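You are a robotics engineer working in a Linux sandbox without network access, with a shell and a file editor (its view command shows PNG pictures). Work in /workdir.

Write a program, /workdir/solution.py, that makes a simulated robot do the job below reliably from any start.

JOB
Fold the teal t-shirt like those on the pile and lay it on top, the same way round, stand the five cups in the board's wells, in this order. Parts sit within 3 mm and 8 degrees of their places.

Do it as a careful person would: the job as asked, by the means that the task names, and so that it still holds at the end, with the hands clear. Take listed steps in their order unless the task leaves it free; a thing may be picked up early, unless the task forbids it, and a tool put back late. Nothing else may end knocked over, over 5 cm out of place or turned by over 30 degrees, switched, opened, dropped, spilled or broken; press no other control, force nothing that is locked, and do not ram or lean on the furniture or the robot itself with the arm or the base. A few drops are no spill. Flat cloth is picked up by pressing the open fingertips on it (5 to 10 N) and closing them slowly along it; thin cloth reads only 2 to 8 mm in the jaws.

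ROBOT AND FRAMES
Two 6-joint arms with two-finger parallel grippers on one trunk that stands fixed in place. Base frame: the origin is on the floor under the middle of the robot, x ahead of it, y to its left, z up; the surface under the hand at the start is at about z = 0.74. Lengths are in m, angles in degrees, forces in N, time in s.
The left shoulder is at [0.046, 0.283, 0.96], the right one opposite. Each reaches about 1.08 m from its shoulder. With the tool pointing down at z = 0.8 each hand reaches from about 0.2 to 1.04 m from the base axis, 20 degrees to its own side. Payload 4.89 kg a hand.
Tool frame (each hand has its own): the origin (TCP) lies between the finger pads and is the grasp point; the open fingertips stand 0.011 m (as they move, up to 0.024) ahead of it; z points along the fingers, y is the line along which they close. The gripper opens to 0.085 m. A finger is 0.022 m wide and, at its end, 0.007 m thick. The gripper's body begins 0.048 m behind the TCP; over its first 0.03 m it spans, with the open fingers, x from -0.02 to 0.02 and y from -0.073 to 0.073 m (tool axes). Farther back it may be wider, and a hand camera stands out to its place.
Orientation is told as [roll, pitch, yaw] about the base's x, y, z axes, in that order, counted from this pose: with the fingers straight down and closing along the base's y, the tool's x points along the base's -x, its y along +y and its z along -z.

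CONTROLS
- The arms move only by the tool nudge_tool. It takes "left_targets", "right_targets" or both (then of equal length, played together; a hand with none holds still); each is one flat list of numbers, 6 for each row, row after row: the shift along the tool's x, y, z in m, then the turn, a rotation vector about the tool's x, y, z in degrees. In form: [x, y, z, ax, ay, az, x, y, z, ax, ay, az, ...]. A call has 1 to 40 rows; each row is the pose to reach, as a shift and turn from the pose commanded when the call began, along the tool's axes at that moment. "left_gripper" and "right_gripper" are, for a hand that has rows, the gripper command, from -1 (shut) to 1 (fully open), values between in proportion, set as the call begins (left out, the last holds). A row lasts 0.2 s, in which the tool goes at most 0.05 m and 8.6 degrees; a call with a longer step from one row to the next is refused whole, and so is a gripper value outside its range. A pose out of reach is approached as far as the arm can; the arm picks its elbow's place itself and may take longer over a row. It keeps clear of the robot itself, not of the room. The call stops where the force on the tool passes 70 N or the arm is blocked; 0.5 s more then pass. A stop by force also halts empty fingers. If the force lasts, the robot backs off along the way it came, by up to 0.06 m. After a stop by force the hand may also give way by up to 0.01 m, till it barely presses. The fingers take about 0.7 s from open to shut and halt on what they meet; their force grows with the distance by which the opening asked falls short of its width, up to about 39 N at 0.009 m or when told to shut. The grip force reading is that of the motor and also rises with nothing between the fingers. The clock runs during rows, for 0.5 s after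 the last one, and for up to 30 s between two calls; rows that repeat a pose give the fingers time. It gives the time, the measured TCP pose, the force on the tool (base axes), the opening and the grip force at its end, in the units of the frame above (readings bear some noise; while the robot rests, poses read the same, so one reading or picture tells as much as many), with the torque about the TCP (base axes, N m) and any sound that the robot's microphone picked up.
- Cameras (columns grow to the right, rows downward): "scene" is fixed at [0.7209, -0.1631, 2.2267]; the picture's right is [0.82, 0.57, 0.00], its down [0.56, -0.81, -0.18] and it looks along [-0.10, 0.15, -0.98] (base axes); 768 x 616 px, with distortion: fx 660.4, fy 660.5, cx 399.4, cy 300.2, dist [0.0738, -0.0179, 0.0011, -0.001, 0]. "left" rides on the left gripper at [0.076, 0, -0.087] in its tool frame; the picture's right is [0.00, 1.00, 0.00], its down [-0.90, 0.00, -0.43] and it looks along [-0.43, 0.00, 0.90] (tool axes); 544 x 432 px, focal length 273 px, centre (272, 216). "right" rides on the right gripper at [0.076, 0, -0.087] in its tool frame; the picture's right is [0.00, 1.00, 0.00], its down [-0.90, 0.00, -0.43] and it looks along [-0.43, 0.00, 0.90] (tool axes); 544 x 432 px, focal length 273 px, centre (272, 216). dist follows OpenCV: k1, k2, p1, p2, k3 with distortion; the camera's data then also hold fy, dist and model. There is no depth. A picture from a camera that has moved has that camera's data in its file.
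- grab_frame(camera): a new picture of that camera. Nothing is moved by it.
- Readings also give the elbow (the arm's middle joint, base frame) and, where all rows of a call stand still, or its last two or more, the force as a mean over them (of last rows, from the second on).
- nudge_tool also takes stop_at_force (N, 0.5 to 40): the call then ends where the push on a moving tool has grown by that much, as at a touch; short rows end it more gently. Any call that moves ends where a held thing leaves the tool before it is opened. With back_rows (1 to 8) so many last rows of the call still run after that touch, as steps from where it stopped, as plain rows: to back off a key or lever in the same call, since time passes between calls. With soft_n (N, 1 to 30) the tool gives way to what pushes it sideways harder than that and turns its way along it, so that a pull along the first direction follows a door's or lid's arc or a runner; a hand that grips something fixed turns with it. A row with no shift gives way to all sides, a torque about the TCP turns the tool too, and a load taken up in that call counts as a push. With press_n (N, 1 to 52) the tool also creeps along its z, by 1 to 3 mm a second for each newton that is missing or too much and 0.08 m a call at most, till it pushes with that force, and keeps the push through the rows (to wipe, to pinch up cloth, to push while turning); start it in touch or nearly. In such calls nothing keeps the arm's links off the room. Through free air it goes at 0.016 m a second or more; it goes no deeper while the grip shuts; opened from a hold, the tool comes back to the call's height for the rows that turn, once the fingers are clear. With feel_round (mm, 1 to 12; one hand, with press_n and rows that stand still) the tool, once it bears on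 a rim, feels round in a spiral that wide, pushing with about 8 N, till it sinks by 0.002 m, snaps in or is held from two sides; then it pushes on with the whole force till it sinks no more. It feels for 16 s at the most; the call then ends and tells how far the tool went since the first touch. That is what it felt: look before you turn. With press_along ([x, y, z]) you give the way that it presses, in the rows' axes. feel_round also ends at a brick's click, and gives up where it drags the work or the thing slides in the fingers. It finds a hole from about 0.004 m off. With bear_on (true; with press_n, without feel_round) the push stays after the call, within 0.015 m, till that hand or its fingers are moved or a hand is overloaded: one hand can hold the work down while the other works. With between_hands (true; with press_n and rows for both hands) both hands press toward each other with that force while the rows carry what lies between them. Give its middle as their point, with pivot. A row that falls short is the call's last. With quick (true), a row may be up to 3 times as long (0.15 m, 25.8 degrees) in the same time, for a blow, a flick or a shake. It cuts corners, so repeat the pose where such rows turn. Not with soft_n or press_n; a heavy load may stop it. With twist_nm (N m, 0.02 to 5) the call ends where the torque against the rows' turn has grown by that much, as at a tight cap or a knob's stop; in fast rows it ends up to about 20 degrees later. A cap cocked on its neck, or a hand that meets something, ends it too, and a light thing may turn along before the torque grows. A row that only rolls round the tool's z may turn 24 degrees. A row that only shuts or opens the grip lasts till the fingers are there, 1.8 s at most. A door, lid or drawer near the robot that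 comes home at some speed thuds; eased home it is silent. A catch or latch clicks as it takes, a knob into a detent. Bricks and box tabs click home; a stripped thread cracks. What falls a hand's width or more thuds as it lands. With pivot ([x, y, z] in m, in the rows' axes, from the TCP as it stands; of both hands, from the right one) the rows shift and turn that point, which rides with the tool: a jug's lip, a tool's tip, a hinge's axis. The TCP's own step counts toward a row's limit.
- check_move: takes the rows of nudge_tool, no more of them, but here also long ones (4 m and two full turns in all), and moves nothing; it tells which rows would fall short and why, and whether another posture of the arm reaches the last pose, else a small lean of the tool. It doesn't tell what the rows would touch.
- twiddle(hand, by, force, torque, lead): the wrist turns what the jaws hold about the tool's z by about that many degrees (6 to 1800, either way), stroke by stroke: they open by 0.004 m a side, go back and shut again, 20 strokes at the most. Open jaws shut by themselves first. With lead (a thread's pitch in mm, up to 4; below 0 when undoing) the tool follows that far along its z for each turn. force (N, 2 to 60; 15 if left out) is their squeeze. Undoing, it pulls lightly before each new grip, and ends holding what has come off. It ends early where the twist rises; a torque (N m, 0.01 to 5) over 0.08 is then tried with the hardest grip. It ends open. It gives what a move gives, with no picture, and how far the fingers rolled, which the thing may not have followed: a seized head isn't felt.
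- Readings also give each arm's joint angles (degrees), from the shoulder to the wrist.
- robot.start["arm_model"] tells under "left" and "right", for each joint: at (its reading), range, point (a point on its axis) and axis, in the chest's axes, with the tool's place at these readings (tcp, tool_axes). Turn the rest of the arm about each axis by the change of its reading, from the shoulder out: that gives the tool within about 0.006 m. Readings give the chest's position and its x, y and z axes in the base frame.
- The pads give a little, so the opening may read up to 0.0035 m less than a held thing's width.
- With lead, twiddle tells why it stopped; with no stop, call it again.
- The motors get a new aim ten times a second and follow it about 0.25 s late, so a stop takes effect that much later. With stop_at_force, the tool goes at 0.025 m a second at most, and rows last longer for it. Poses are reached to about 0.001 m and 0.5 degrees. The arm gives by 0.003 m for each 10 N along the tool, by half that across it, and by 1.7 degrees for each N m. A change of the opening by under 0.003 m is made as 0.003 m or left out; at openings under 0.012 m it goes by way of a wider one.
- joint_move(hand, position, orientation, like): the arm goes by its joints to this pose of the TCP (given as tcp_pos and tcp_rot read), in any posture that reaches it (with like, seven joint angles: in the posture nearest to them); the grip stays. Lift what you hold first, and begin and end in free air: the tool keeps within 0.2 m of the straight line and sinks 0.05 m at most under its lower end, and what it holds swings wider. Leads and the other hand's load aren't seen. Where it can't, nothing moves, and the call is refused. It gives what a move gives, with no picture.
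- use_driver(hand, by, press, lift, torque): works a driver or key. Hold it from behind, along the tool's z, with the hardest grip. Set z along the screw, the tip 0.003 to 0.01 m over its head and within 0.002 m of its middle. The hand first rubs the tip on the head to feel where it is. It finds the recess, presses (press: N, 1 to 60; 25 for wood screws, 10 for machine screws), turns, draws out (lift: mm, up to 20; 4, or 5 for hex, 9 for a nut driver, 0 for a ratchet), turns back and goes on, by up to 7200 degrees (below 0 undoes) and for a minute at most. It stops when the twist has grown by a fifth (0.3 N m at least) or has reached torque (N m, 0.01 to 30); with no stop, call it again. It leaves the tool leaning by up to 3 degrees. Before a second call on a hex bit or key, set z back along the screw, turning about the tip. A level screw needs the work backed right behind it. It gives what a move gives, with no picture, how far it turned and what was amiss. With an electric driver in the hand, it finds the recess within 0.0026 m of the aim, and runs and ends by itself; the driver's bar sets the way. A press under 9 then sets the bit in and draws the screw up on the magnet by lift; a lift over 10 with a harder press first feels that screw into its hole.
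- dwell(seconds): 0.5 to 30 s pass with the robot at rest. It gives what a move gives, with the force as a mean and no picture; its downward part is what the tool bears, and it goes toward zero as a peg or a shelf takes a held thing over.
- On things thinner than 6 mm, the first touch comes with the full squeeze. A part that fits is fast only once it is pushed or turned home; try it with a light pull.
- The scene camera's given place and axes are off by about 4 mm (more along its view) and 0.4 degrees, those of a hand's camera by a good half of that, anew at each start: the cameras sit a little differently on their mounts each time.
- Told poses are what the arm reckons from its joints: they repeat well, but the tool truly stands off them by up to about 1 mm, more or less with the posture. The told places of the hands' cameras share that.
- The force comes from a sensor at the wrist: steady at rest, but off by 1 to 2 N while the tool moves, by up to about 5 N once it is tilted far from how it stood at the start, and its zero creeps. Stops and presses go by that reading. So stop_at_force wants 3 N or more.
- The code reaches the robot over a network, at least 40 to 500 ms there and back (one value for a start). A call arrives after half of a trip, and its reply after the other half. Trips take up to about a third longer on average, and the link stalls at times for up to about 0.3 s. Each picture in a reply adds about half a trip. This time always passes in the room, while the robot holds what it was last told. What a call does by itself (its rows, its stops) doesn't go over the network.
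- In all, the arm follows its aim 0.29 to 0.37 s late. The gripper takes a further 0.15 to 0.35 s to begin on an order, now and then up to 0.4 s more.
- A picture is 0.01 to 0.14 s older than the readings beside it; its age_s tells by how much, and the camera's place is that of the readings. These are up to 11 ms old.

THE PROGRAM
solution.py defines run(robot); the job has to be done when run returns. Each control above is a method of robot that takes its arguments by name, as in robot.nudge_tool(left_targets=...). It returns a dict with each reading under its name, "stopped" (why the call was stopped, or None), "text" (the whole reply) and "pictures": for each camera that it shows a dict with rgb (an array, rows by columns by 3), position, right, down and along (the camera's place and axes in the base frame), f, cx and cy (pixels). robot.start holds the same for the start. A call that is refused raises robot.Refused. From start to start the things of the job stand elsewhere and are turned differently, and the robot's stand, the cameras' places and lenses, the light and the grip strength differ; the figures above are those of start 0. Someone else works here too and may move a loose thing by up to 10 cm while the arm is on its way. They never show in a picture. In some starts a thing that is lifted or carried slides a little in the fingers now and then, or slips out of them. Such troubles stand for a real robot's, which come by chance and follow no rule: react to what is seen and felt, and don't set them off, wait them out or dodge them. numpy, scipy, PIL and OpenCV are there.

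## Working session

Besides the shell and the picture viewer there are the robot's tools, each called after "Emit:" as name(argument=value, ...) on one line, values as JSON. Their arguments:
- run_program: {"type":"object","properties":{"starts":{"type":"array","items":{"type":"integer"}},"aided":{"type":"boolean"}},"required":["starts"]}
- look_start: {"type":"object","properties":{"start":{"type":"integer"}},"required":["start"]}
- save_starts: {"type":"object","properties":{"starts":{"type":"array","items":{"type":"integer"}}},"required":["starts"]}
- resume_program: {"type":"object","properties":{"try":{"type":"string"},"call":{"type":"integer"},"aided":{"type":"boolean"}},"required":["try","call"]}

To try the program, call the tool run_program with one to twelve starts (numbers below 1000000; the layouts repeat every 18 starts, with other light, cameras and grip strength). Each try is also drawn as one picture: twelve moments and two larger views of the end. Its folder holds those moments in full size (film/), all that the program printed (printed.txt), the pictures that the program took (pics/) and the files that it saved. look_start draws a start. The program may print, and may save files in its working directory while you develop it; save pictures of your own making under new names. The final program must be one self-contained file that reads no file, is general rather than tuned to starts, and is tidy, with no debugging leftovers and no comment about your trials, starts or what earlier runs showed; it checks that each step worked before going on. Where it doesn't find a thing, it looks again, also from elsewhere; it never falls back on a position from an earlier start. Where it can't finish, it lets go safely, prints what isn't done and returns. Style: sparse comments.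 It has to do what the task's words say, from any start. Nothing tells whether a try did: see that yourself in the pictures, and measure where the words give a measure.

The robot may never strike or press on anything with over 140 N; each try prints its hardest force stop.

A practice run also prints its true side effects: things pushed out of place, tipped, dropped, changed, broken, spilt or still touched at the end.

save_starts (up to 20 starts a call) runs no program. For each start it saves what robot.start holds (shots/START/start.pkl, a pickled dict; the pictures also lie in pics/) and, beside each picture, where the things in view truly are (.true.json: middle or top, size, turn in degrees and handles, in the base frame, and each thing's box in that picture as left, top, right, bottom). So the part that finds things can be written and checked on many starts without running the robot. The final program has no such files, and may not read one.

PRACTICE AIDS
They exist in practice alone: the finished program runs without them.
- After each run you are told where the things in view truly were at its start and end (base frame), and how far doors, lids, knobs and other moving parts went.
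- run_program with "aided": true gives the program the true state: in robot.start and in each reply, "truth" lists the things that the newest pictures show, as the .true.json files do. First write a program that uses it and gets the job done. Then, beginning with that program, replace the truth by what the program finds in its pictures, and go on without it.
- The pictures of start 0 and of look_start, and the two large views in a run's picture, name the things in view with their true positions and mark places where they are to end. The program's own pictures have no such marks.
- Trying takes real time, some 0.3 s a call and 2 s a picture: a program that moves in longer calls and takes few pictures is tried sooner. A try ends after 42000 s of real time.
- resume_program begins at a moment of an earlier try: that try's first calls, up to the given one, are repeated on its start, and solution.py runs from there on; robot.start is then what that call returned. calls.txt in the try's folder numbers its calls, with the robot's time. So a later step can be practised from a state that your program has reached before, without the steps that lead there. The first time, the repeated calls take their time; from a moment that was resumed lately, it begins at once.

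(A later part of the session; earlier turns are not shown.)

```bash
cd /workdir && cat src/a_geom.py src/b_view.py src/c_rig.py
```

```text
"""Folds the t-shirt, lays it on the pile, then stands the five cups in the board's wells."""
import itertools

import cv2
import numpy as np
from scipy.ndimage import map_coordinates
from scipy.optimize import minimize
from scipy.spatial.transform import Rotation

TABLE = 0.74
UP = np.array([0.0, 0.0, 1.0])
DOWN = np.diag([-1.0, 1.0, -1.0])
SIDES = {"left": 1, "right": -1}


def mirrored(half):
    return np.array(half + [(u, -v) for u, v in half[::-1] if v], float)


# Flat things are (x, y, heading); their own coordinates are u along the heading and v to its left.
SHIRT = mirrored([(0, 0), (-0.004, 0.03), (-0.018, 0.053), (0.023, 0.142), (0.092, 0.26), (0.184, 0.203),
                  (0.166, 0.1665), (0.434, 0.1665)])
FOLDED = mirrored([(0.093, 0), (0.096, 0.028), (0.106, 0.048), (0.085, 0.09), (-0.106, 0.083), (-0.113, 0.05)])
PILE_HALF, PILE_TOP = (0.115, 0.095), 0.782
CUP_HALF, PLINTH, CUP_TALL = 0.015, 0.017, 0.062
PLINTH_POINTS = np.array(list(itertools.product((-0.0147, 0.0147), (-0.0147, 0.0147), (0, PLINTH))))
BOWL_POINTS = np.array([(r * np.cos(a), r * np.sin(a), z) for a in np.radians(range(0, 360, 24))
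                        for z, r in ((0.033, 0.005), (0.04, 0.0105), (0.049, 0.0135), (0.063, 0.015))])
BOARD_HALF, WELL_PITCH = (0.138, 0.027), 0.052
WELL_HALF, FELT_HALF, WELL_FLOOR, WELL_RIM = 0.0162, 0.0151, 0.754, 0.76


class Trouble(Exception):
    pass


def spin(x=0.0, y=0.0, z=0.0):
    return Rotation.from_rotvec([x, y, z], degrees=True).as_matrix()


def turn_of(R):
    return Rotation.from_matrix(R).as_rotvec(degrees=True)


def unit(v):
    return np.asarray(v, float) / np.linalg.norm(v)


def heading(deg):
    return np.array([np.cos(np.radians(deg)), np.sin(np.radians(deg)), 0.0])


def bearing(v):
    return np.degrees(np.arctan2(v[1], v[0]))


def wrap(deg, period=360):
    return (deg + period / 2) % period - period / 2


def apart(a, b):
    return float(np.hypot(a[0] - b[0], a[1] - b[1]))


def place(thing, uv, z=TABLE):
    """From a thing's own coordinates to the base frame."""
    uv = np.asarray(uv, float)
    return (np.array([thing[0], thing[1], z]) + uv[..., :1] * heading(thing[2])
            + uv[..., 1:2] * heading(thing[2] + 90))


def local(thing, pts):
    d = np.asarray(pts, float)[..., :2] - np.asarray(thing[:2])
    return np.stack([d @ heading(thing[2])[:2], d @ heading(thing[2] + 90)[:2]], -1)


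def box(a, b):
    return np.array([(a, b), (-a, b), (-a, -b), (a, -b)])


def outside(thing, half, pts):
    """How far points lie outside a thing's rectangle."""
    return np.linalg.norm(np.maximum(np.abs(local(thing, pts)) - half, 0), axis=-1)


# Seeing

class View:
    """A hand camera's picture as colour layers that can be sampled at places in the room."""

    def __init__(self, picture, hand, shift, opening):
        self.hand = hand
        self.camera = dict(picture, position=np.asarray(picture["position"]) + hand[1] @ shift)
        r, g, b = np.log(cv2.GaussianBlur(picture["rgb"].astype(np.float32), (0, 0), 0.7) + 8).transpose(2, 0, 1)
        rows, cols = np.indices(r.shape)
        x, y = np.abs(cols - picture["cx"]) / picture["f"], (rows - picture["cy"]) / picture["f"]
        free = (y < 0.015 + 1.1 * opening) | (y < 0.6) & (x < 3.7 * opening - 0.015) | (y < 0.42) & (x > 0.45 + 0.8 * y)
        teal = np.clip(((g + b) / 2 - r) / 0.4, 0, 1)
        plain = free & (teal <= np.percentile(teal[free], 10) + 0.15)
        table = plain & (b >= np.percentile(b[plain], 60))
        red, yellow = (tint - np.median(tint[table]) for tint in (r - g, g - b))
        self.yellow = np.clip(2 * yellow - 0.4, 0, 1)
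        layers = {"teal": teal, "gold": np.clip((red + yellow) / 0.6, 0, 1), "yellow": self.yellow,
                  "red": red, "wood": np.clip(red / 0.3, 0, 1), "dark": -g}
        self.layers = {name: np.where(free, layer, np.nan) for name, layer in layers.items()} | {"pad": -g}

    def pixels(self, pts, shift=0.0):
        cam = self.camera
        d = np.asarray(pts, float) - cam["position"] - shift
        depth = np.maximum(d @ cam["along"], 1e-3)[..., None]
        return cam["f"] * np.stack([d @ cam["right"], d @ cam["down"]], -1) / depth + (cam["cx"] - 0.5, cam["cy"] - 0.5)

    def sample(self, layer, px):
        return map_coordinates(self.layers[layer], [px[..., 1], px[..., 0]], order=1, cval=np.nan)

    def at(self, layer, pts):
        return self.sample(layer, self.pixels(pts))

    def hide(self, layer, pts):
        cv2.fillConvexPoly(self.layers[layer], np.round(hull(self.pixels(pts))).astype(np.int32), np.nan)

    def steps(self, layer, edge, gap):
        """The layer's drop from inside to outside along an edge, and each sample's weight."""
        px, normal, weight = edge
        drop = self.sample(layer, px - gap * normal) - self.sample(layer, px + gap * normal)
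        return np.nan_to_num(drop), weight * np.isfinite(drop)

    def contrast(self, layer, edge, gap, cap=np.inf):
        drop, weight = self.steps(layer, edge, gap)
        return np.clip(drop, -cap, cap) @ weight / max(weight.sum(), 0.5 * edge[2].sum())


def hull(px):
    return cv2.convexHull(px.reshape(-1, 2).astype(np.float32))[:, 0].astype(float)


def border(polygon, count=8, sides=slice(None)):
    """Sample points, outward normals and weights along the sides of a polygon."""
    step = np.roll(polygon, -1, 0) - polygon
    sense = np.sign(np.sum(polygon[:, 0] * step[:, 1] - polygon[:, 1] * step[:, 0]))
    polygon, step = polygon[sides], step[sides]
    length = np.linalg.norm(step, axis=1) + 1e-9
    px = polygon[:, None] + step[:, None] * ((np.arange(count) + 0.5) / count)[:, None]
    normal = sense * step[:, ::-1] * [1, -1] / length[:, None]
    return px.reshape(-1, 2), normal.repeat(count, 0), length.repeat(count)


def joined(edges):
    return tuple(np.concatenate(part) for part in zip(*edges))


def fit(score, guess, scale, gaps):
    """Maximise score(parameters, gap) from coarse gaps to fine."""
    x, scale = np.array(guess, float), np.array(scale, float)
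    for gap in gaps:
        simplex = np.vstack([np.zeros(len(x)), np.eye(len(x))]) * gap
        best = minimize(lambda d: -score(x + d * scale, gap), simplex[0], method="Nelder-Mead",
                        options=dict(initial_simplex=simplex, xatol=0.03 * gap, fatol=1e-3, maxfev=150))
        x = x + best.x * scale
    return x, -best.fun


def mount_shift(views, width):
    """The camera's offset on its mount, from where the finger pads show."""
    pad = np.array([(0.011, 0.001, -0.035), (0.011, 0.001, 0), (0.011, 0, 0), (-0.011, 0, 0),
                    (-0.011, 0, -0.023)]) + [0, width / 2, 0.0098]

    def score(shift, gap):
        total = 0
        for view in views:
            tcp, R = view.hand
            edges = [border(view.pixels(tcp + pad * [1, m, 1] @ R.T, R @ shift), 10, [0, 2, 3]) for m in (1, -1)]
            total += view.contrast("pad", joined(edges), gap, 0.6)
        return total / len(views)

    grid = itertools.product(*[np.arange(-0.008, 0.009, 0.004)] * 3)
    return fit(score, max(map(np.array, grid), key=lambda s: score(s, 6)), [0.0005] * 3, (5, 2.5, 1))


CELL = 0.005
GRID = np.stack(np.meshgrid(np.arange(0.25, 1.35, CELL), np.arange(-0.9, 0.9, CELL), 0.0, indexing="ij"), -1)[:, :, 0]


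def evidence(views, layer, z, grid=GRID):
    """A layer seen from above: 1 for it, -1 against it, 0 where nothing is seen."""
    maps = np.array([view.at(layer, grid + z * UP) for view in views])
    seen = np.isfinite(maps).sum(0)
    return np.where(seen > 0, 2 * np.nansum(maps, 0) / np.maximum(seen, 1) - 1, 0).astype(np.float32)


def painted(polygon, origin, shape):
    corners = np.round((polygon[:, 1::-1] - origin[1::-1]) / CELL).astype(np.int32)
    return cv2.fillPoly(np.zeros(shape, np.uint8), [corners], 1)


def search(signs, outline, angles=range(-180, 180, 6)):
    """Where an outline best matches a map of evidence."""
    half = int(np.linalg.norm(outline, axis=1).max() / CELL) + 5
    found = []
    for angle in angles:
        inner = painted(place((0, 0, angle), outline), np.full(2, -half * CELL), (2 * half + 1,) * 2)
        kernel = 2.0 * inner - cv2.dilate(inner, np.ones((7, 7), np.uint8))
        match = cv2.filter2D(signs, -1, kernel / np.abs(kernel).sum(), borderType=cv2.BORDER_CONSTANT)
        i = np.unravel_index(match.argmax(), match.shape)
        found.append((match[i], (*GRID[i][:2], angle)))
    return max(found)[1]


def fit_outline(views, layer, outline, guess, z, sides=slice(None)):
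    """Fit a flat thing's outline; a side that faces the camera shows down to the table."""
    middles, normals, _ = border(place(guess, outline)[:, :2], 1)
    drops = [(np.sum((v.camera["position"][:2] - middles) * normals, 1) > 0) * (z - TABLE) for v in views]

    def score(pose, gap):
        total = seen = whole = 0
        for view, drop in zip(views, drops):
            top, foot = (border(view.pixels(place(pose, outline, h)), 10, sides) for h in (z, (z + 3 * TABLE) / 4))
            px = np.where(drop[sides].repeat(10)[:, None] > 0, foot[0], top[0])
            step, weight = view.steps(layer, (px, *top[1:]), gap)
            total, seen, whole = total + step @ weight, seen + weight.sum(), whole + top[2].sum()
        return total / max(seen, 0.7 * whole / len(views))
    return fit(score, guess, (0.002, 0.002, 0.4), (10, 5, 2.5, 1.5))


def fit_pile(views, guess, top, ways=(0, 180)):
    return max((fit_outline(views, "teal", FOLDED, np.add(guess, (0, 0, way)), top - 0.004) for way in ways),
               key=lambda found: found[1])


def patch(spot, half, cell=0.002):
    span = np.arange(-half, half, cell)
    return np.stack(np.meshgrid(spot[0] + span, spot[1] + span, 0.0, indexing="ij"), -1)[:, :, 0]


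def cloth_points(view, spot, z):
    """Points that cover the piece of cloth nearest to the spot."""
    grid = patch(spot, 0.4)
    mask = (evidence([view], "teal", z, grid) > 0.05).astype(np.uint8)
    mask = cv2.morphologyEx(mask, cv2.MORPH_OPEN, np.ones((3, 3), np.uint8))
    pieces = [c for c in cv2.findContours(mask, cv2.RETR_EXTERNAL, cv2.CHAIN_APPROX_NONE)[0] if cv2.contourArea(c) > 3000]
    if not pieces:
        raise Trouble("the shirt is not in sight")
    piece = max(pieces, key=lambda c: cv2.pointPolygonTest(c, (len(grid) / 2, len(grid) / 2), True))
    return grid[cv2.drawContours(np.zeros_like(mask), [piece], 0, 1, -1) > 0]


def squared(points, guess):
    """A frame on the middle of a folded garment's near edge, and the garment's length and width."""
    uv = local(guess, points)
    us = uv[:, 0].min() + np.ptp(uv[:, 0]) * np.array([0.1, 0.14, 0.18, 0.22, 0.26, 0.84, 0.87, 0.9])
    spans = np.array([np.percentile(uv[np.abs(uv[:, 0] - u) < 0.004, 1], [0, 100]) for u in us])
    slope, offset = np.polyfit(us, spans.mean(1), 1)
    frame = (*place(guess, (0, offset))[:2], guess[2] + bearing((1, slope)))
    uv = local(frame, points)
    near, far = np.percentile(uv[np.abs(np.abs(uv[:, 1]) - 0.055) < 0.015, 0], [0.5, 99.5])
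    return np.array([*place(frame, (near, 0))[:2], frame[2]]), far - near, np.ptp(uv[:, 1])


def change(before, after, layer, spot):
    """The share of the table around a spot that has gained or lost a colour between two views."""
    old, new = (evidence([view], layer, spot[2], patch(spot, 0.06)) for view in (before, after))
    return np.sum(old * new < -0.3) / max(np.sum(old * new != 0), 1000)


def cup_edges(view, cup, lying=False, z=TABLE):
    """The borders of a cup's bowl and of what shows of its plinth. A lying cup's bowl points along its heading."""
    R = spin(z=cup[2]) @ spin(y=90 * lying)
    foot = np.array([*cup[:2], z + CUP_HALF * lying]) - PLINTH / 2 * lying * R[:, 2]
    bowl, plinth = (hull(view.pixels(foot + part @ R.T)) for part in (BOWL_POINTS, PLINTH_POINTS))
    px, normal, weight = border(plinth, 8)
    middles, out, _ = border(bowl, 1)
    clear = (px @ out.T - np.sum(middles * out, 1)).max(1)
    return border(bowl, 2), (px, normal, weight * np.clip(clear / 2, 0, 1) + 1e-6)


def fit_cup(view, bowl, lying=False):
    """Fit a cup whose bowl shows where that of a cup standing at this place would."""
    def parts(cup, gap):
        edges = cup_edges(view, cup, lying)
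        return view.contrast("gold", edges[0], gap), view.contrast("dark", edges[1], gap, 0.6) / 0.6

    ray = (*bowl[:2], TABLE + 0.054) - view.camera["position"]
    pixel = np.linalg.norm(ray) / view.camera["f"]
    scale = (pixel, pixel, (1500 if lying else 3500) * pixel)
    if lying:
        low = bowl[:2] - ray[:2] / ray[2] * (0.054 - CUP_HALF)
        seeds = [(*(low - 0.043 * heading(a)[:2]), a) for a in range(0, 360, 10)]
    else:
        rough = fit(lambda cup, gap: parts(cup, gap)[0], (*bowl[:2], 0), scale, (4, 2))[0]
        seeds = [(*rough[:2], a) for a in range(0, 90, 10)]
    seed = max(seeds, key=lambda cup: sum(parts(cup, 2 + lying)))
    cup = fit(lambda c, gap: sum(parts(c, gap)), seed, scale, (4, 2, 1.2)[not lying:])[0]
    return np.append(cup, lying), np.sqrt(np.prod(np.maximum(parts(cup, 2), 0)))


def distinct(fits):
    kept = []
    for found in sorted(fits, key=lambda f: -f[1]):
        if all(apart(found[0], other[0]) > 0.028 for other in kept):
            kept.append(found)
    return kept


def find_bowls(view):
    def ring(size):
        samples = np.array([view.at("gold", GRID + size * heading(a) + (TABLE + 0.054) * UP) for a in range(0, 360, 30)])
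        return np.nan_to_num(samples, nan=0.4).mean(0, dtype=np.float32)
    match = ring(0.009) - ring(0.024)
    peaks = np.argwhere((match > 0.4) & (match == cv2.dilate(match, np.ones((5, 5), np.uint8))))
    return [GRID[tuple(i)] for i in sorted(peaks, key=lambda i: -match[tuple(i)])[:14]]


def find_cups(view, wanted=lambda spot: True):
    """(cup, score) for each cup in sight."""
    found = []
    for bowl in filter(wanted, find_bowls(view)):
        fits = [fit_cup(view, bowl)]
        if fits[0][1] < 0.75:
            fits.append(fit_cup(view, bowl, True))
        found.append(max(fits, key=lambda f: f[1]))
    return distinct([f for f in found if f[1] > 0.5])


def foot_row(view):
    """The picture row where the golden foot of a held cup begins."""
    row, col = int(view.camera["cy"]) + 30, int(view.camera["cx"])
    return int(np.argmax(view.yellow[row:, col - 6:col + 6].mean(1) > 0.6))


def well_at(board, i):
    return np.array([*place(board, ((i - 2) * WELL_PITCH, 0))[:2], board[2]])


def well_edge(view, well):
    """The part of a well's red floor that shows past its rim."""
    floor, rim = (hull(view.pixels(place(well, box(half, half), z))).astype(np.float32)
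                  for half, z in ((FELT_HALF, WELL_FLOOR), (WELL_HALF, WELL_RIM)))
    area, shown = cv2.intersectConvexConvex(floor, rim)
    return border(shown[:, 0].astype(float) if area > 1 else floor.astype(float), 6)


def fit_wells(view, guess, wells):
    def score(board, gap):
        return view.contrast("red", joined([well_edge(view, well_at(board, i)) for i in wells]), gap, 0.5)
    pixel = np.linalg.norm(view.camera["position"] - (*guess[:2], TABLE)) / view.camera["f"]
    return fit(score, guess, (pixel, pixel, 500 * pixel), (5, 2.5, 1.2))


def felt_shows(view, well):
    """The share of a well's floor that shows red."""
    spots = np.array(list(itertools.product((-0.007, 0, 0.007), repeat=2)))
    return np.mean(np.nan_to_num(view.at("red", place(well, spots, WELL_FLOOR))) > 0.65)


def bowl_shows(view, well):
    """How well a bowl shows just where that of a cup standing in the well would."""
    return view.contrast("yellow", cup_edges(view, well, z=WELL_FLOOR)[0], 3)


def find_board(views):
    outline = box(*BOARD_HALF)
    board, score = fit_outline(views, "wood", outline, search(evidence(views, "wood", 0.75), outline), 0.753)
    board[2] = wrap(board[2], 180)
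    slid = [np.array([*place(board, (u, 0))[:2], board[2]]) for u in np.arange(-0.02, 0.021, 0.002)]
    wells = [[well_at(b, i) for i in range(5)] for b in slid]
    marks = [sum(max(v.contrast("red", well_edge(v, w), 3, 0.5), bowl_shows(v, w)) for w in row for v in views)
             for row in wells]
    return slid[np.argmax(marks)], score


# Moving. A pose is (TCP position, tool axes).

SHOULDER = {"left": np.array([0.06, 0.42, 0.96]), "right": np.array([0.06, -0.42, 0.96])}
PARKED = {side: (np.array([0.48, 0.52 * m, 1.0]), DOWN) for side, m in SIDES.items()}
LENS = np.array([0.076, 0.0, -0.087])
TIP, OPEN, CRUISE, FULL_STRETCH = 0.024, 0.085, 0.89, 0.8


def tool(yaw=0.0, lean=0.0):
    """Fingers down, leant so that they point along the yaw."""
    return spin(z=yaw) @ spin(y=-lean) @ DOWN


def at_tip(tip, R):
    """The pose that has the lowest corner of the shut fingertips at the height of tip."""
    return tip - TIP * R[:, 2] + 0.011 * abs(R[2, 0]) * UP, R


def moved(pose, by):
    return pose[0] + by, pose[1]


def tilt_and_yaw(R):
    axis = np.cross(-UP, R[:, 2])
    sine = np.linalg.norm(axis)
    tilt = axis / max(sine, 1e-9) * np.degrees(np.arctan2(sine, -R[2, 2]))
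    return np.array([tilt[0], tilt[1], bearing((spin(*tilt).T @ R @ DOWN)[:, 0])])


def blend(a, b, t):
    x, y, yaw = (1 - t) * tilt_and_yaw(a[1]) + t * tilt_and_yaw(b[1])
    return a[0] + t * (b[0] - a[0]), spin(x, y) @ tool(yaw)


def stretch(side, pose):
    """The distance from shoulder to wrist that the pose needs."""
    p, R = pose
    wrist = p - 0.242 * R[:, 2] - SHOULDER[side]
    out = heading(bearing(wrist) + SIDES[side] * np.degrees(np.arcsin(min(1, 0.134 / np.hypot(*wrist[:2])))))
    wrist = wrist - 0.1 * unit(np.cross(R[:, 2], np.cross(UP, out)))
    return np.hypot(wrist @ out, wrist[2])


def reaches(side, poses):
    return all(stretch(side, pose) <= FULL_STRETCH for pose in poses)


def raised(side, pose, z=CRUISE):
    pose = moved(pose, max(0, z - pose[0][2]) * UP)
    while stretch(side, pose) > FULL_STRETCH + 0.005:
        pose = moved(pose, 0.005 * heading(bearing(SHOULDER[side] - pose[0])))
    return pose


def lookout(side, spot, distance, yaw=0.0):
    """The steepest reachable pose that shows the spot clear of the fingers."""
    for tilt in range(0, 60, 3):
        R = tool(yaw, tilt - 11)
        pose = np.array([*spot[:2], TABLE]) - distance * tool(yaw, tilt)[:, 2] - R @ LENS, R
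        if stretch(side, pose) < FULL_STRETCH - 0.02:
            break
    return raised(side, pose)


def room(poses, width, cups):
    """The least gap between standing cups and the hand, taken as a set of balls."""
    finger = [(width / 2 + 0.002, 0.014, 0.01), (width / 2 + 0.004, -0.005, 0.012),
              (width / 2 + 0.014, -0.03, 0.016), (0.048 + 0.1 * width, -0.062, 0.018)]
    balls = np.array([(0, m * y, z, r) for y, z, r in finger for m in (1, -1)]
                     + [(0, 0, -0.08, 0.036), (0, 0, -0.13, 0.045), (0.076, 0, -0.097, 0.032),
                        (0, 0, -0.19, 0.05), (0, 0, -0.245, 0.062)])
    centres = np.array([p + balls[:, :3] @ R.T for p, R in poses])
    beside = np.maximum(np.linalg.norm(centres[..., None, :2] - cups, axis=-1).min(-1) - 0.017, 0)
    above = np.maximum(centres[..., 2] - TABLE - CUP_TALL, 0)
    return (np.hypot(beside, above) - balls[:, 3]).min()


class Rig:
    def __init__(self, robot):
        self.robot, self.last = robot, robot.start
        self.aim = {side: self.pose(side) for side in SIDES}
        self.mount = {side: np.zeros(3) for side in SIDES}

    def pose(self, side):
        R = Rotation.from_euler("xyz", self.last[side + "_tcp_rot"], degrees=True).as_matrix()
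        return np.array(self.last[side + "_tcp_pos"], float), R @ DOWN

    def width(self, side):
        return self.last[side + "_gripper_width"]

    def force(self, side):
        return np.array(self.last[side + "_ft_force"], float)

    def look(self, side, holding=False):
        return self.view(side, self.robot.grab_frame(camera=side), holding)

    def view(self, side, reply, holding=False):
        return View(reply["pictures"][side], self.pose(side), self.mount[side], 0 if holding else self.width(side))

    def send(self, rows, grip, settled, options):
        args = dict(options)
        for side, poses in rows.items():
            p0, R0 = self.aim[side]
            args[side + "_targets"] = [float(x) for p, R in poses for x in (*(R0.T @ (p - p0)), *turn_of(R0.T @ R))]
            if grip is not None:
                args[side + "_gripper"] = float(np.clip(2 * grip / OPEN - 1, -1, 1))
        self.last = self.robot.nudge_tool(**args)
        for side, poses in rows.items():
            astray = np.linalg.norm(self.pose(side)[0] - poses[-1][0]) > 0.008
            unsure = settled or astray or self.last["stopped"] or "press_n" in options
            self.aim[side] = self.pose(side) if unsure else poses[-1]
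        return self.last["stopped"]

    def follow(self, paths, grip=None, step=0.045, turn=8.0, hold=0, **options):
        """Run the hands through equally long lists of poses; tells why they stopped early, if they did."""
        rows, now = {side: [] for side in paths}, {side: self.aim[side] for side in paths}
        for goals in zip(*paths.values()):
            count = 1
            for side, goal in zip(paths, goals):
                x, y, yaw = tilt_and_yaw(goal[1]) - tilt_and_yaw(now[side][1])
                count = max(count, np.linalg.norm(goal[0] - now[side][0]) / step, (np.hypot(x, y) + abs(yaw)) / turn)
            for side, goal in zip(paths, goals):
                rows[side] += [blend(now[side], goal, t) for t in np.linspace(0, 1, int(np.ceil(count)) + 1)[1:]]
                now[side] = goal
        rows = {side: poses + poses[-1:] * hold for side, poses in rows.items()}
        total = max(map(len, rows.values()))
        for i in range(0, total, 40):
            part = {side: poses[i:i + 40] for side, poses in rows.items()}
            stopped = self.send(part, grip if i == 0 else None, hold and i + 40 >= total, options)
            if stopped:
                return stopped
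        return None

    def go(self, goals, **options):
        return self.follow({side: [pose] for side, pose in goals.items()}, **options)

    def shift(self, sides, by, **options):
        return self.go({side: moved(self.aim[side], by) for side in sides}, **options)

    def grip(self, sides, width):
        self.shift(sides, np.zeros(3), grip=width, hold=1)

    def travel(self, goals, grip=None, gently=False):
        """Go up, across and down, clear of all that stands on the table."""
        if any(self.aim[side][0][2] < CRUISE - 0.01 for side in goals):
            self.go({side: raised(side, self.aim[side]) for side in goals})
        over = {side: raised(side, pose) for side, pose in goals.items()}
        pace = {} if gently else dict(step=0.11, turn=22.0, quick=True)
        stopped = self.go(over, grip=grip, hold=1, **pace)
        if not stopped and any(np.linalg.norm(over[side][0] - goals[side][0]) > 0.001 for side in goals):
            stopped = self.go(goals, hold=1)
        return stopped

    def park(self, *sides):
        self.travel({side: PARKED[side] for side in sides}, OPEN)

    def look_at(self, side, spot, distance, yaw=0.0):
        self.travel(PARKED | {side: lookout(side, spot, distance, yaw)}, OPEN)
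        return self.look(side)
```

```bash
cd /workdir && cat src/d_scene.py src/e_cups.py src/g_main.py
```

```text
# The table as it is known

LOOKOUTS = [{"left": ((0.72, 0.42), 0.45, 0), "right": ((0.6, -0.36), 0.48, 0)},
            {"left": ((0.76, 0.1), 0.55, -25), "right": ((0.84, -0.3), 0.42, 0)},
            {"left": ((0.58, 0.4), 0.55, 10), "right": ((0.6, -0.1), 0.45, 25)},
            {"left": ((0.9, 0.4), 0.5, 0), "right": ((0.7, -0.5), 0.45, -20)}]


def posts(thing, half):
    """A rectangular thing as a fence of cup-sized posts."""
    return list(border(place(thing, box(half[0] - 0.017, half[1] - 0.017))[:, :2], 10)[0])


def footprint(cup):
    return [cup[:2]] + [place(cup, (0.04, 0))[:2]] * int(cup[3])


class Scene:
    def __init__(self, rig):
        self.rig = rig
        self.shirt = self.pile = self.board = self.table = self.middle = None
        self.cups, self.seated, self.cloth = [], [], np.zeros((0, 3))

    def tour(self):
        """Yield the views that have been gathered, after each pair of lookouts."""
        views = []
        for stop in LOOKOUTS:
            self.rig.travel({side: lookout(side, *stop[side]) for side in SIDES}, OPEN)
            views += [self.rig.look(side) for side in SIDES]
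            if len(views) > 2:
                yield views

    def calibrate(self):
        rig = self.rig
        first = {side: rig.view(side, rig.robot.start) for side in SIDES}
        rig.travel({side: lookout(side, *LOOKOUTS[0][side]) for side in SIDES}, OPEN)
        for side in SIDES:
            shift, score = mount_shift([first[side], rig.look(side)], rig.width(side))
            if score > 0.3:
                rig.mount[side] = shift

    def survey(self):
        self.calibrate()
        for views in self.tour():
            cloth = evidence(views, "teal", TABLE)
            self.shirt, shirt_score = fit_outline(views, "teal", SHIRT, search(cloth, SHIRT), TABLE + 0.002)
            cloth = evidence(views, "teal", PILE_TOP)
            cloth[painted(place(self.shirt, SHIRT), GRID[0, 0], cloth.shape) > 0] = -1
            self.pile, pile_score = fit_pile(views[1::2], search(cloth, FOLDED), PILE_TOP)
            self.board, board_score = find_board(views[::2])
            self.cups = self.loose_cups(views[1::2])[:5]
            if min(shirt_score, pile_score, board_score) > 0.3 and len(self.cups) == 5:
                break
        if min(shirt_score, pile_score) < 0.25:
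            raise Trouble("the flat shirt or its pile is not in sight")
        if board_score < 0.3:
            self.board = None
        top = cv2.morphologyEx((evidence(views, "wood", TABLE) < -0.2).astype(np.uint8), cv2.MORPH_CLOSE, np.ones((25, 25)))
        inner = cv2.erode(top, np.ones((21, 21)), borderValue=0) * (GRID[..., 0] > self.shirt[0] - 0.02)
        self.table = GRID[::3, ::3, :2][inner[::3, ::3] > 0]
        self.middle = np.array([self.shirt[0] + 0.05, -0.04])

    def find_pile(self, top=PILE_TOP):
        """Look at the pile from above, and again if it has moved."""
        for distance in (0.4, 0.4, 0.5):
            view = self.rig.look_at("right", self.pile, distance, self.pile[2])
            cloth = evidence([view], "teal", top)
            cloth[outside(self.pile, PILE_HALF, GRID) > 0.11] = 0
            guess = search(cloth, FOLDED, self.pile[2] + np.arange(-40, 41, 5))
            pile, score = fit_pile([view], guess, top, (0, 180) if top == PILE_TOP else (0,))
            if score > 0.3:
                near, self.pile = apart(pile, self.pile) < 0.04, np.array([*pile[:2], wrap(pile[2])])
                if near:
                    return view
        raise Trouble("the pile is not in sight")

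    def read_board(self):
        """Look at the board; gives the wells that are empty and those that neither are empty nor hold a cup upright."""
        for _ in range(4):
            if self.board is None:
                self.board = next((board for board, score in map(find_board, self.tour()) if score > 0.3), None)
            if self.board is None:
                break
            view = self.rig.look_at("left", self.board, 0.3, wrap(self.board[2] + 90, 180))
            known, (board, score) = self.board, find_board([view])
            board[2] = known[2] + wrap(board[2] - known[2], 180)
            self.board = board if score > 0.3 else None
            if score > 0.3 and apart(board, known) < 0.03:
                empty = [i for i in range(5) if felt_shows(view, well_at(board, i)) > 0.7]
                if len(empty) > 1:
                    self.board = fit_wells(view, board, empty)[0]
                wells = {i: well_at(self.board, i) for i in range(5) if i not in empty}
                self.seated = [well[:2] for well in wells.values()]
                note("board", empty, [round(float(bowl_shows(view, well)), 2) for well in wells.values()])
                return empty, [i for i, well in wells.items() if bowl_shows(view, well) < 0.12]
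        raise Trouble("the board is not in sight")

    def loose_cups(self, views):
        fits = distinct([found for view in views for found in find_cups(view)])
        return [cup for cup, _ in fits if outside(self.pile, PILE_HALF, cup) > 0.005
                and (self.board is None or outside(self.board, BOARD_HALF, cup) > 0.005)]

    def find_cups(self, count):
        for views in self.tour():
            self.cups = self.loose_cups(views)
            if len(self.cups) >= count:
                break

    def forget(self, cup):
        self.cups = [other for other in self.cups if apart(other, cup) > 0.02]

    def obstacles(self, but=None):
        """Where things stand up from the table, as cup-sized posts."""
        cups = [part for cup in self.cups if but is None or apart(cup, but) > 0.02 for part in footprint(cup)]
        return np.array(cups + self.seated + posts(self.pile, PILE_HALF))

    def on_table(self, spot):
        return np.linalg.norm(self.table - spot[:2], axis=1).min() < 0.02

    def free_spot(self, wish, cup, allowed):
        """The nearest place to the wish that leaves room for a hand around a cup."""
        others = np.vstack([self.obstacles(cup), self.cloth[::40, :2]] + ([] if self.board is None else posts(self.board, BOARD_HALF)))
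        for spot in self.table[np.argsort(np.linalg.norm(self.table - wish[:2], axis=1))]:
            if np.linalg.norm(others - spot, axis=1).min() > 0.075 and outside(self.pile, PILE_HALF, spot) and allowed(spot):
                return spot
        raise Trouble("there is no free place for a cup")


# Cups. Each is (x, y, heading, whether it lies).

CUP_OPEN, CUP_SQUEEZE = 0.048, 0.02
GRIP_HEIGHT, LOW, HOVER, SUNK = 0.0045, 0.032, 0.085, 0.0035
WELL_TRIES = 0.0013 * np.array([(0, 0), (1, 0), (-1, 0), (0, 1), (0, -1), (2, 0), (-2, 0)])


def cup_pose(spot, yaw, z=TABLE, lean=0.0):
    """The pose of a hand on the plinth of a cup that stands at this spot and height."""
    return at_tip(np.array([*spot[:2], z + GRIP_HEIGHT]), tool(yaw, lean))


def well_lean(well):
    return next((lean for lean in (0, 12) if reaches("left", [cup_pose(well, well[2], TABLE + HOVER, lean)])), 24)


class Cups:
    def __init__(self, rig, scene):
        self.rig, self.scene = rig, scene
        self.grasps, self.missing = {}, 5

    def grip_yaw(self, side, cup, lean=0.0):
        """The room that the best way to take a plinth leaves, and that way."""
        ways, others = [(-1, 0)], self.scene.obstacles(cup)
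        for yaw in wrap(cup[2] + np.arange(0, 360, 180 if cup[3] else 90)):
            poses = [cup_pose(cup, yaw, TABLE + up, lean) for up in (0, LOW, HOVER)]
            if abs(yaw) <= 135 and reaches(side, poses):
                ways.append((min(0.012, room(poses, CUP_OPEN, others)) - 2e-5 * abs(yaw), yaw))
        return max(ways)

    def holds(self, side):
        return 0.0215 < self.rig.width(side) < 0.042

    def check_hold(self, side):
        if not self.holds(side):
            raise Trouble("a cup slipped out of the fingers")
        view, (width, row) = self.rig.look(side, holding=True), self.grasps[side]
        if abs(self.rig.width(side) - width) > 0.0006 or abs(foot_row(view) - row) > 2:
            note("slid", width, self.rig.width(side), row, foot_row(view))
            raise Trouble("a cup slid in the fingers")
        return view

    def lower(self, side, pose, step=0.0012):
        """Sink toward the pose until something is met; tells whether it was."""
        before = self.rig.force(side)[2]
        stopped = self.rig.go({side: pose}, step=step, stop_at_force=4)
        return bool(stopped) or self.rig.force(side)[2] - before > 3.5

    def let_go(self, side):
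        self.grasps.pop(side, None)
        self.rig.grip([side], max(CUP_OPEN, self.rig.width(side) + 0.018))
        self.rig.shift([side], HOVER * UP)

    def take(self, side, pose):
        rig = self.rig
        rig.go({side: moved(pose, 0.064 * UP)}, hold=1)
        if self.lower(side, pose, 0.005):
            raise Trouble("the fingers met something on the way to a cup")
        rig.grip([side], CUP_SQUEEZE)
        self.grasps[side] = rig.width(side), foot_row(rig.look(side, holding=True))
        if not self.holds(side) or rig.shift([side], LOW * UP, step=0.016):
            raise Trouble("the fingers did not keep a cup")

    def pick(self, side, cup, lean=0.0):
        """Aim at a cup from just above it and lift it; gives it as it was found."""
        rig, scene = self.rig, self.scene
        yaw = self.grip_yaw(side, cup, lean)[1]
        for _ in range(4):
            if rig.travel(PARKED | {side: cup_pose(cup, yaw, TABLE + HOVER, lean)}, CUP_OPEN):
                break
            seen = [fit[0] for fit in find_cups(rig.look(side), lambda spot: apart(spot, cup) < 0.035 + 0.05 * cup[3])]
            found = min(seen, key=lambda other: apart(other, cup), default=None)
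            if found is None or found[3] != cup[3] or apart(found, cup) > 0.025:
                break
            scene.forget(cup)
            turn = wrap(found[2] - yaw, 180 if cup[3] else 90)
            if apart(found, cup) < 0.006 and abs(turn) < 15:
                self.take(side, cup_pose(found, yaw + turn, TABLE, lean))
                return found
            cup, yaw = found, self.grip_yaw(side, found, lean)[1]
            scene.cups.append(cup)
        raise Trouble("a cup is no longer where it was")

    def carry(self, side, goal):
        """Take the held cup to a pose, low over the table where a way is clear."""
        rig, others = self.rig, self.scene.obstacles()
        start = rig.aim[side]
        wanted = min(0.012, room([start, goal], 0.03, others) - 0.001)
        detours = [moved(blend(start, goal, t), off * heading(bearing(goal[0] - start[0]) + 90))
                   for off in (0.05, -0.05, 0.1, -0.1, 0.16, -0.16) for t in (0.5, 0.85, 0.15, 1, 0)]
        for way in [[start, goal]] + [[start, via, goal] for via in detours if self.scene.on_table(via[0])]:
            poses = [blend(a, b, t) for a, b in zip(way, way[1:]) for t in np.linspace(0, 1, 30)]
            if room(poses, 0.03, others) > wanted and reaches(side, poses[::5]):
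                stopped = rig.follow({side: way[1:]}, step=0.025, hold=1)
                break
        else:
            note("high carry")
            stopped = rig.travel({side: goal}, gently=True)
        if stopped:
            raise Trouble("a cup was lost on its way")

    def set_down(self, side, spot, turn=0.0):
        """Put the held cup on the table, however far it hangs out of the fingers."""
        R = spin(z=turn) @ self.rig.aim[side][1]
        low, near, down = (at_tip(np.array([*spot[:2], TABLE + GRIP_HEIGHT + up]), R) for up in (LOW, 0.012, -0.004))
        self.carry(side, low)
        if not self.lower(side, near, 0.003):
            self.lower(side, down)
        self.let_go(side)

    def move(self, side, cup, spot):
        cup = self.pick(side, cup)
        self.set_down(side, spot)
        self.scene.cups.append(np.array([*spot, *cup[2:]]))
        return self.scene.cups[-1]

    def stand_up(self, side, cup):
        """Bring a fallen cup to the middle, take it aslant and turn it upright."""
        rig, scene = self.rig, self.scene

        def roomy(spot):
            poses = [cup_pose(spot, yaw, TABLE, 45) for yaw in (90, -90)]
            return reaches(side, poses) and room(poses, CUP_OPEN, scene.obstacles(cup)) > 0.015

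        spot = scene.free_spot(scene.middle, cup, roomy)
        cup = self.pick(side, cup)
        yaw = tilt_and_yaw(rig.aim[side][1])[2]
        across = np.copysign(90, yaw)
        self.set_down(side, spot, across - yaw)
        axis = heading(cup[2] + across - yaw)
        lean = -45 * np.sign(axis @ heading(across))
        tip = np.array([*spot, TABLE + 0.003])
        self.take(side, at_tip(tip + 0.0023 * axis, tool(across, lean)))
        rig.go({side: at_tip(tip + LOW * UP, tool(across, -lean))})
        self.set_down(side, spot)
        scene.cups.append(np.array([*spot, across, 0]))

    def put_down(self):
        """Free the hands of any cup."""
        for side in list(self.grasps):
            if self.holds(side):
                tip = self.rig.aim[side][0]
                try:
                    self.rig.shift([side], max(0, TABLE + TIP + GRIP_HEIGHT + LOW + 0.005 - tip[2]) * UP, step=0.01)
                    self.set_down(side, self.scene.free_spot(tip, None, lambda spot: reaches(side, [cup_pose(spot, 0, CRUISE)])))
                except Trouble:
                    self.let_go(side)
            else:
                self.let_go(side)

    def recover(self):
        self.put_down()
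        self.scene.find_cups(self.missing)
        note("cups", np.round(self.scene.cups, 2).tolist())

    def clear_away(self, in_the_way):
        """Move aside the cups that would be hit."""
        def free(spot):
            there = [part - cup[:2] + spot for part in footprint(cup)]
            return not any(in_the_way(part, 0.02) for part in there) and reaches("right", [cup_pose(spot, 0, CRUISE)])

        for _ in range(12):
            blocking = [cup for cup in self.scene.cups if any(in_the_way(part, 0.0) for part in footprint(cup))]
            if not blocking:
                return
            cup = max(blocking, key=lambda c: self.grip_yaw("right", c))
            try:
                self.move("right", cup, self.scene.free_spot(cup, cup, free))
            except Trouble as trouble:
                note(trouble, self.rig.width("right"), self.rig.last["stopped"])
                self.recover()
        raise Trouble("a cup stays in the way")

    def seat(self, cup, empty):
        """Sight the farthest empty well, then fetch the cup and stand it there."""
        rig, scene, i = self.rig, self.scene, max(empty)
        well = well_at(scene.board, i)
        lean = well_lean(well)

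        def over(z, off=(0, 0)):
            return cup_pose(place(well, off), well[2], z, lean)

        rig.travel(PARKED | {"left": over(TABLE + HOVER)}, CUP_OPEN)
        sighted = rig.look("left")
        board, score = fit_wells(sighted, scene.board, [j for j in empty if i - j < 3])
        if score < 0.2 or apart(well_at(board, i), well) > 0.008:
            raise Trouble("the board is no longer where it was")
        well[:2] = well_at(board, i)[:2]
        self.pick("left", cup, lean)
        self.carry("left", over(TABLE + LOW))
        gone = change(sighted, self.check_hold("left"), "wood", place(well, (0, 0), WELL_FLOOR))
        if gone > 0.1:
            note("gone", gone)
            raise Trouble("the board is no longer where it was")
        if self.lower("left", over(WELL_RIM + 0.003), 0.003):
            raise Trouble("a cup met something on the way to its well")
        for off in WELL_TRIES:
            rig.go({"left": over(WELL_RIM + 0.003, off)}, hold=1)
            missed = self.lower("left", over(WELL_RIM - SUNK, off))
            note("tap", i, missed, round(gone, 2), round(float(rig.force("left")[2]), 1), self.grasps["left"])
            if missed:
                rig.go({"left": over(WELL_RIM + 0.003, off)})
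            self.check_hold("left")
            if not missed:
                return self.let_go("left")
        raise Trouble("a cup would not sink into its well")

    def take_back(self, i):
        """Take a cup that sits badly off its well and stand it on the table."""
        well = well_at(self.scene.board, i)
        pose = cup_pose(well, well[2], WELL_RIM - 0.003, well_lean(well))
        self.rig.travel(PARKED | {"left": moved(pose, HOVER * UP)}, 0.062)
        self.take("left", pose)
        self.recover()

    def fill_one(self, empty):
        scene = self.scene
        if not scene.cups:
            raise Trouble("no loose cup is in sight")
        rooms = {(side, k): self.grip_yaw(side, cup)[0] + 0.002 * cup[1] + (side == "left") * (0.004 - (cup[1] < -0.25))
                 for side in SIDES for k, cup in enumerate(scene.cups)}
        side, k = max(rooms, key=rooms.get)
        cup = scene.cups[k]
        if cup[3]:
            return self.stand_up(side, cup)
        if side == "right" or self.grip_yaw("left", cup, well_lean(well_at(scene.board, max(empty))))[0] < 0.002:
            cup = self.move(side, cup, scene.free_spot(scene.middle, cup, lambda spot: all(
                reaches(hand, [cup_pose(spot, 0, CRUISE)]) for hand in SIDES)))
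        self.seat(cup, empty)

    def fill_wells(self):
        for _ in range(20):
            try:
                empty, amiss = self.scene.read_board()
                self.missing = len(empty)
                if amiss:
                    note("amiss", amiss)
                    self.take_back(amiss[0])
                elif empty:
                    self.fill_one(empty)
                else:
                    return
            except Trouble as trouble:
                note(trouble, self.rig.width("left"), self.rig.width("right"), self.rig.last["stopped"])
                self.recover()
        raise Trouble("not every well holds a cup")


def run(robot):
    rig = Rig(robot)
    scene = Scene(rig)
    cups = Cups(rig, scene)
    try:
        scene.survey()
    except (Trouble, robot.Refused) as trouble:
        print(f"The shirt is not folded and the cups are not placed: {trouble}.")
        return
    for step, work in (("folding the shirt onto the pile", Shirt(rig, scene, cups).fold),
                       ("standing the cups in the wells", cups.fill_wells)):
        try:
            work()
        except (Trouble, robot.Refused) as trouble:
            print(f"Not done: {step}; {trouble}.")
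            cups.put_down()
            rig.grip(SIDES, CUP_OPEN)
    rig.park(*SIDES)
```

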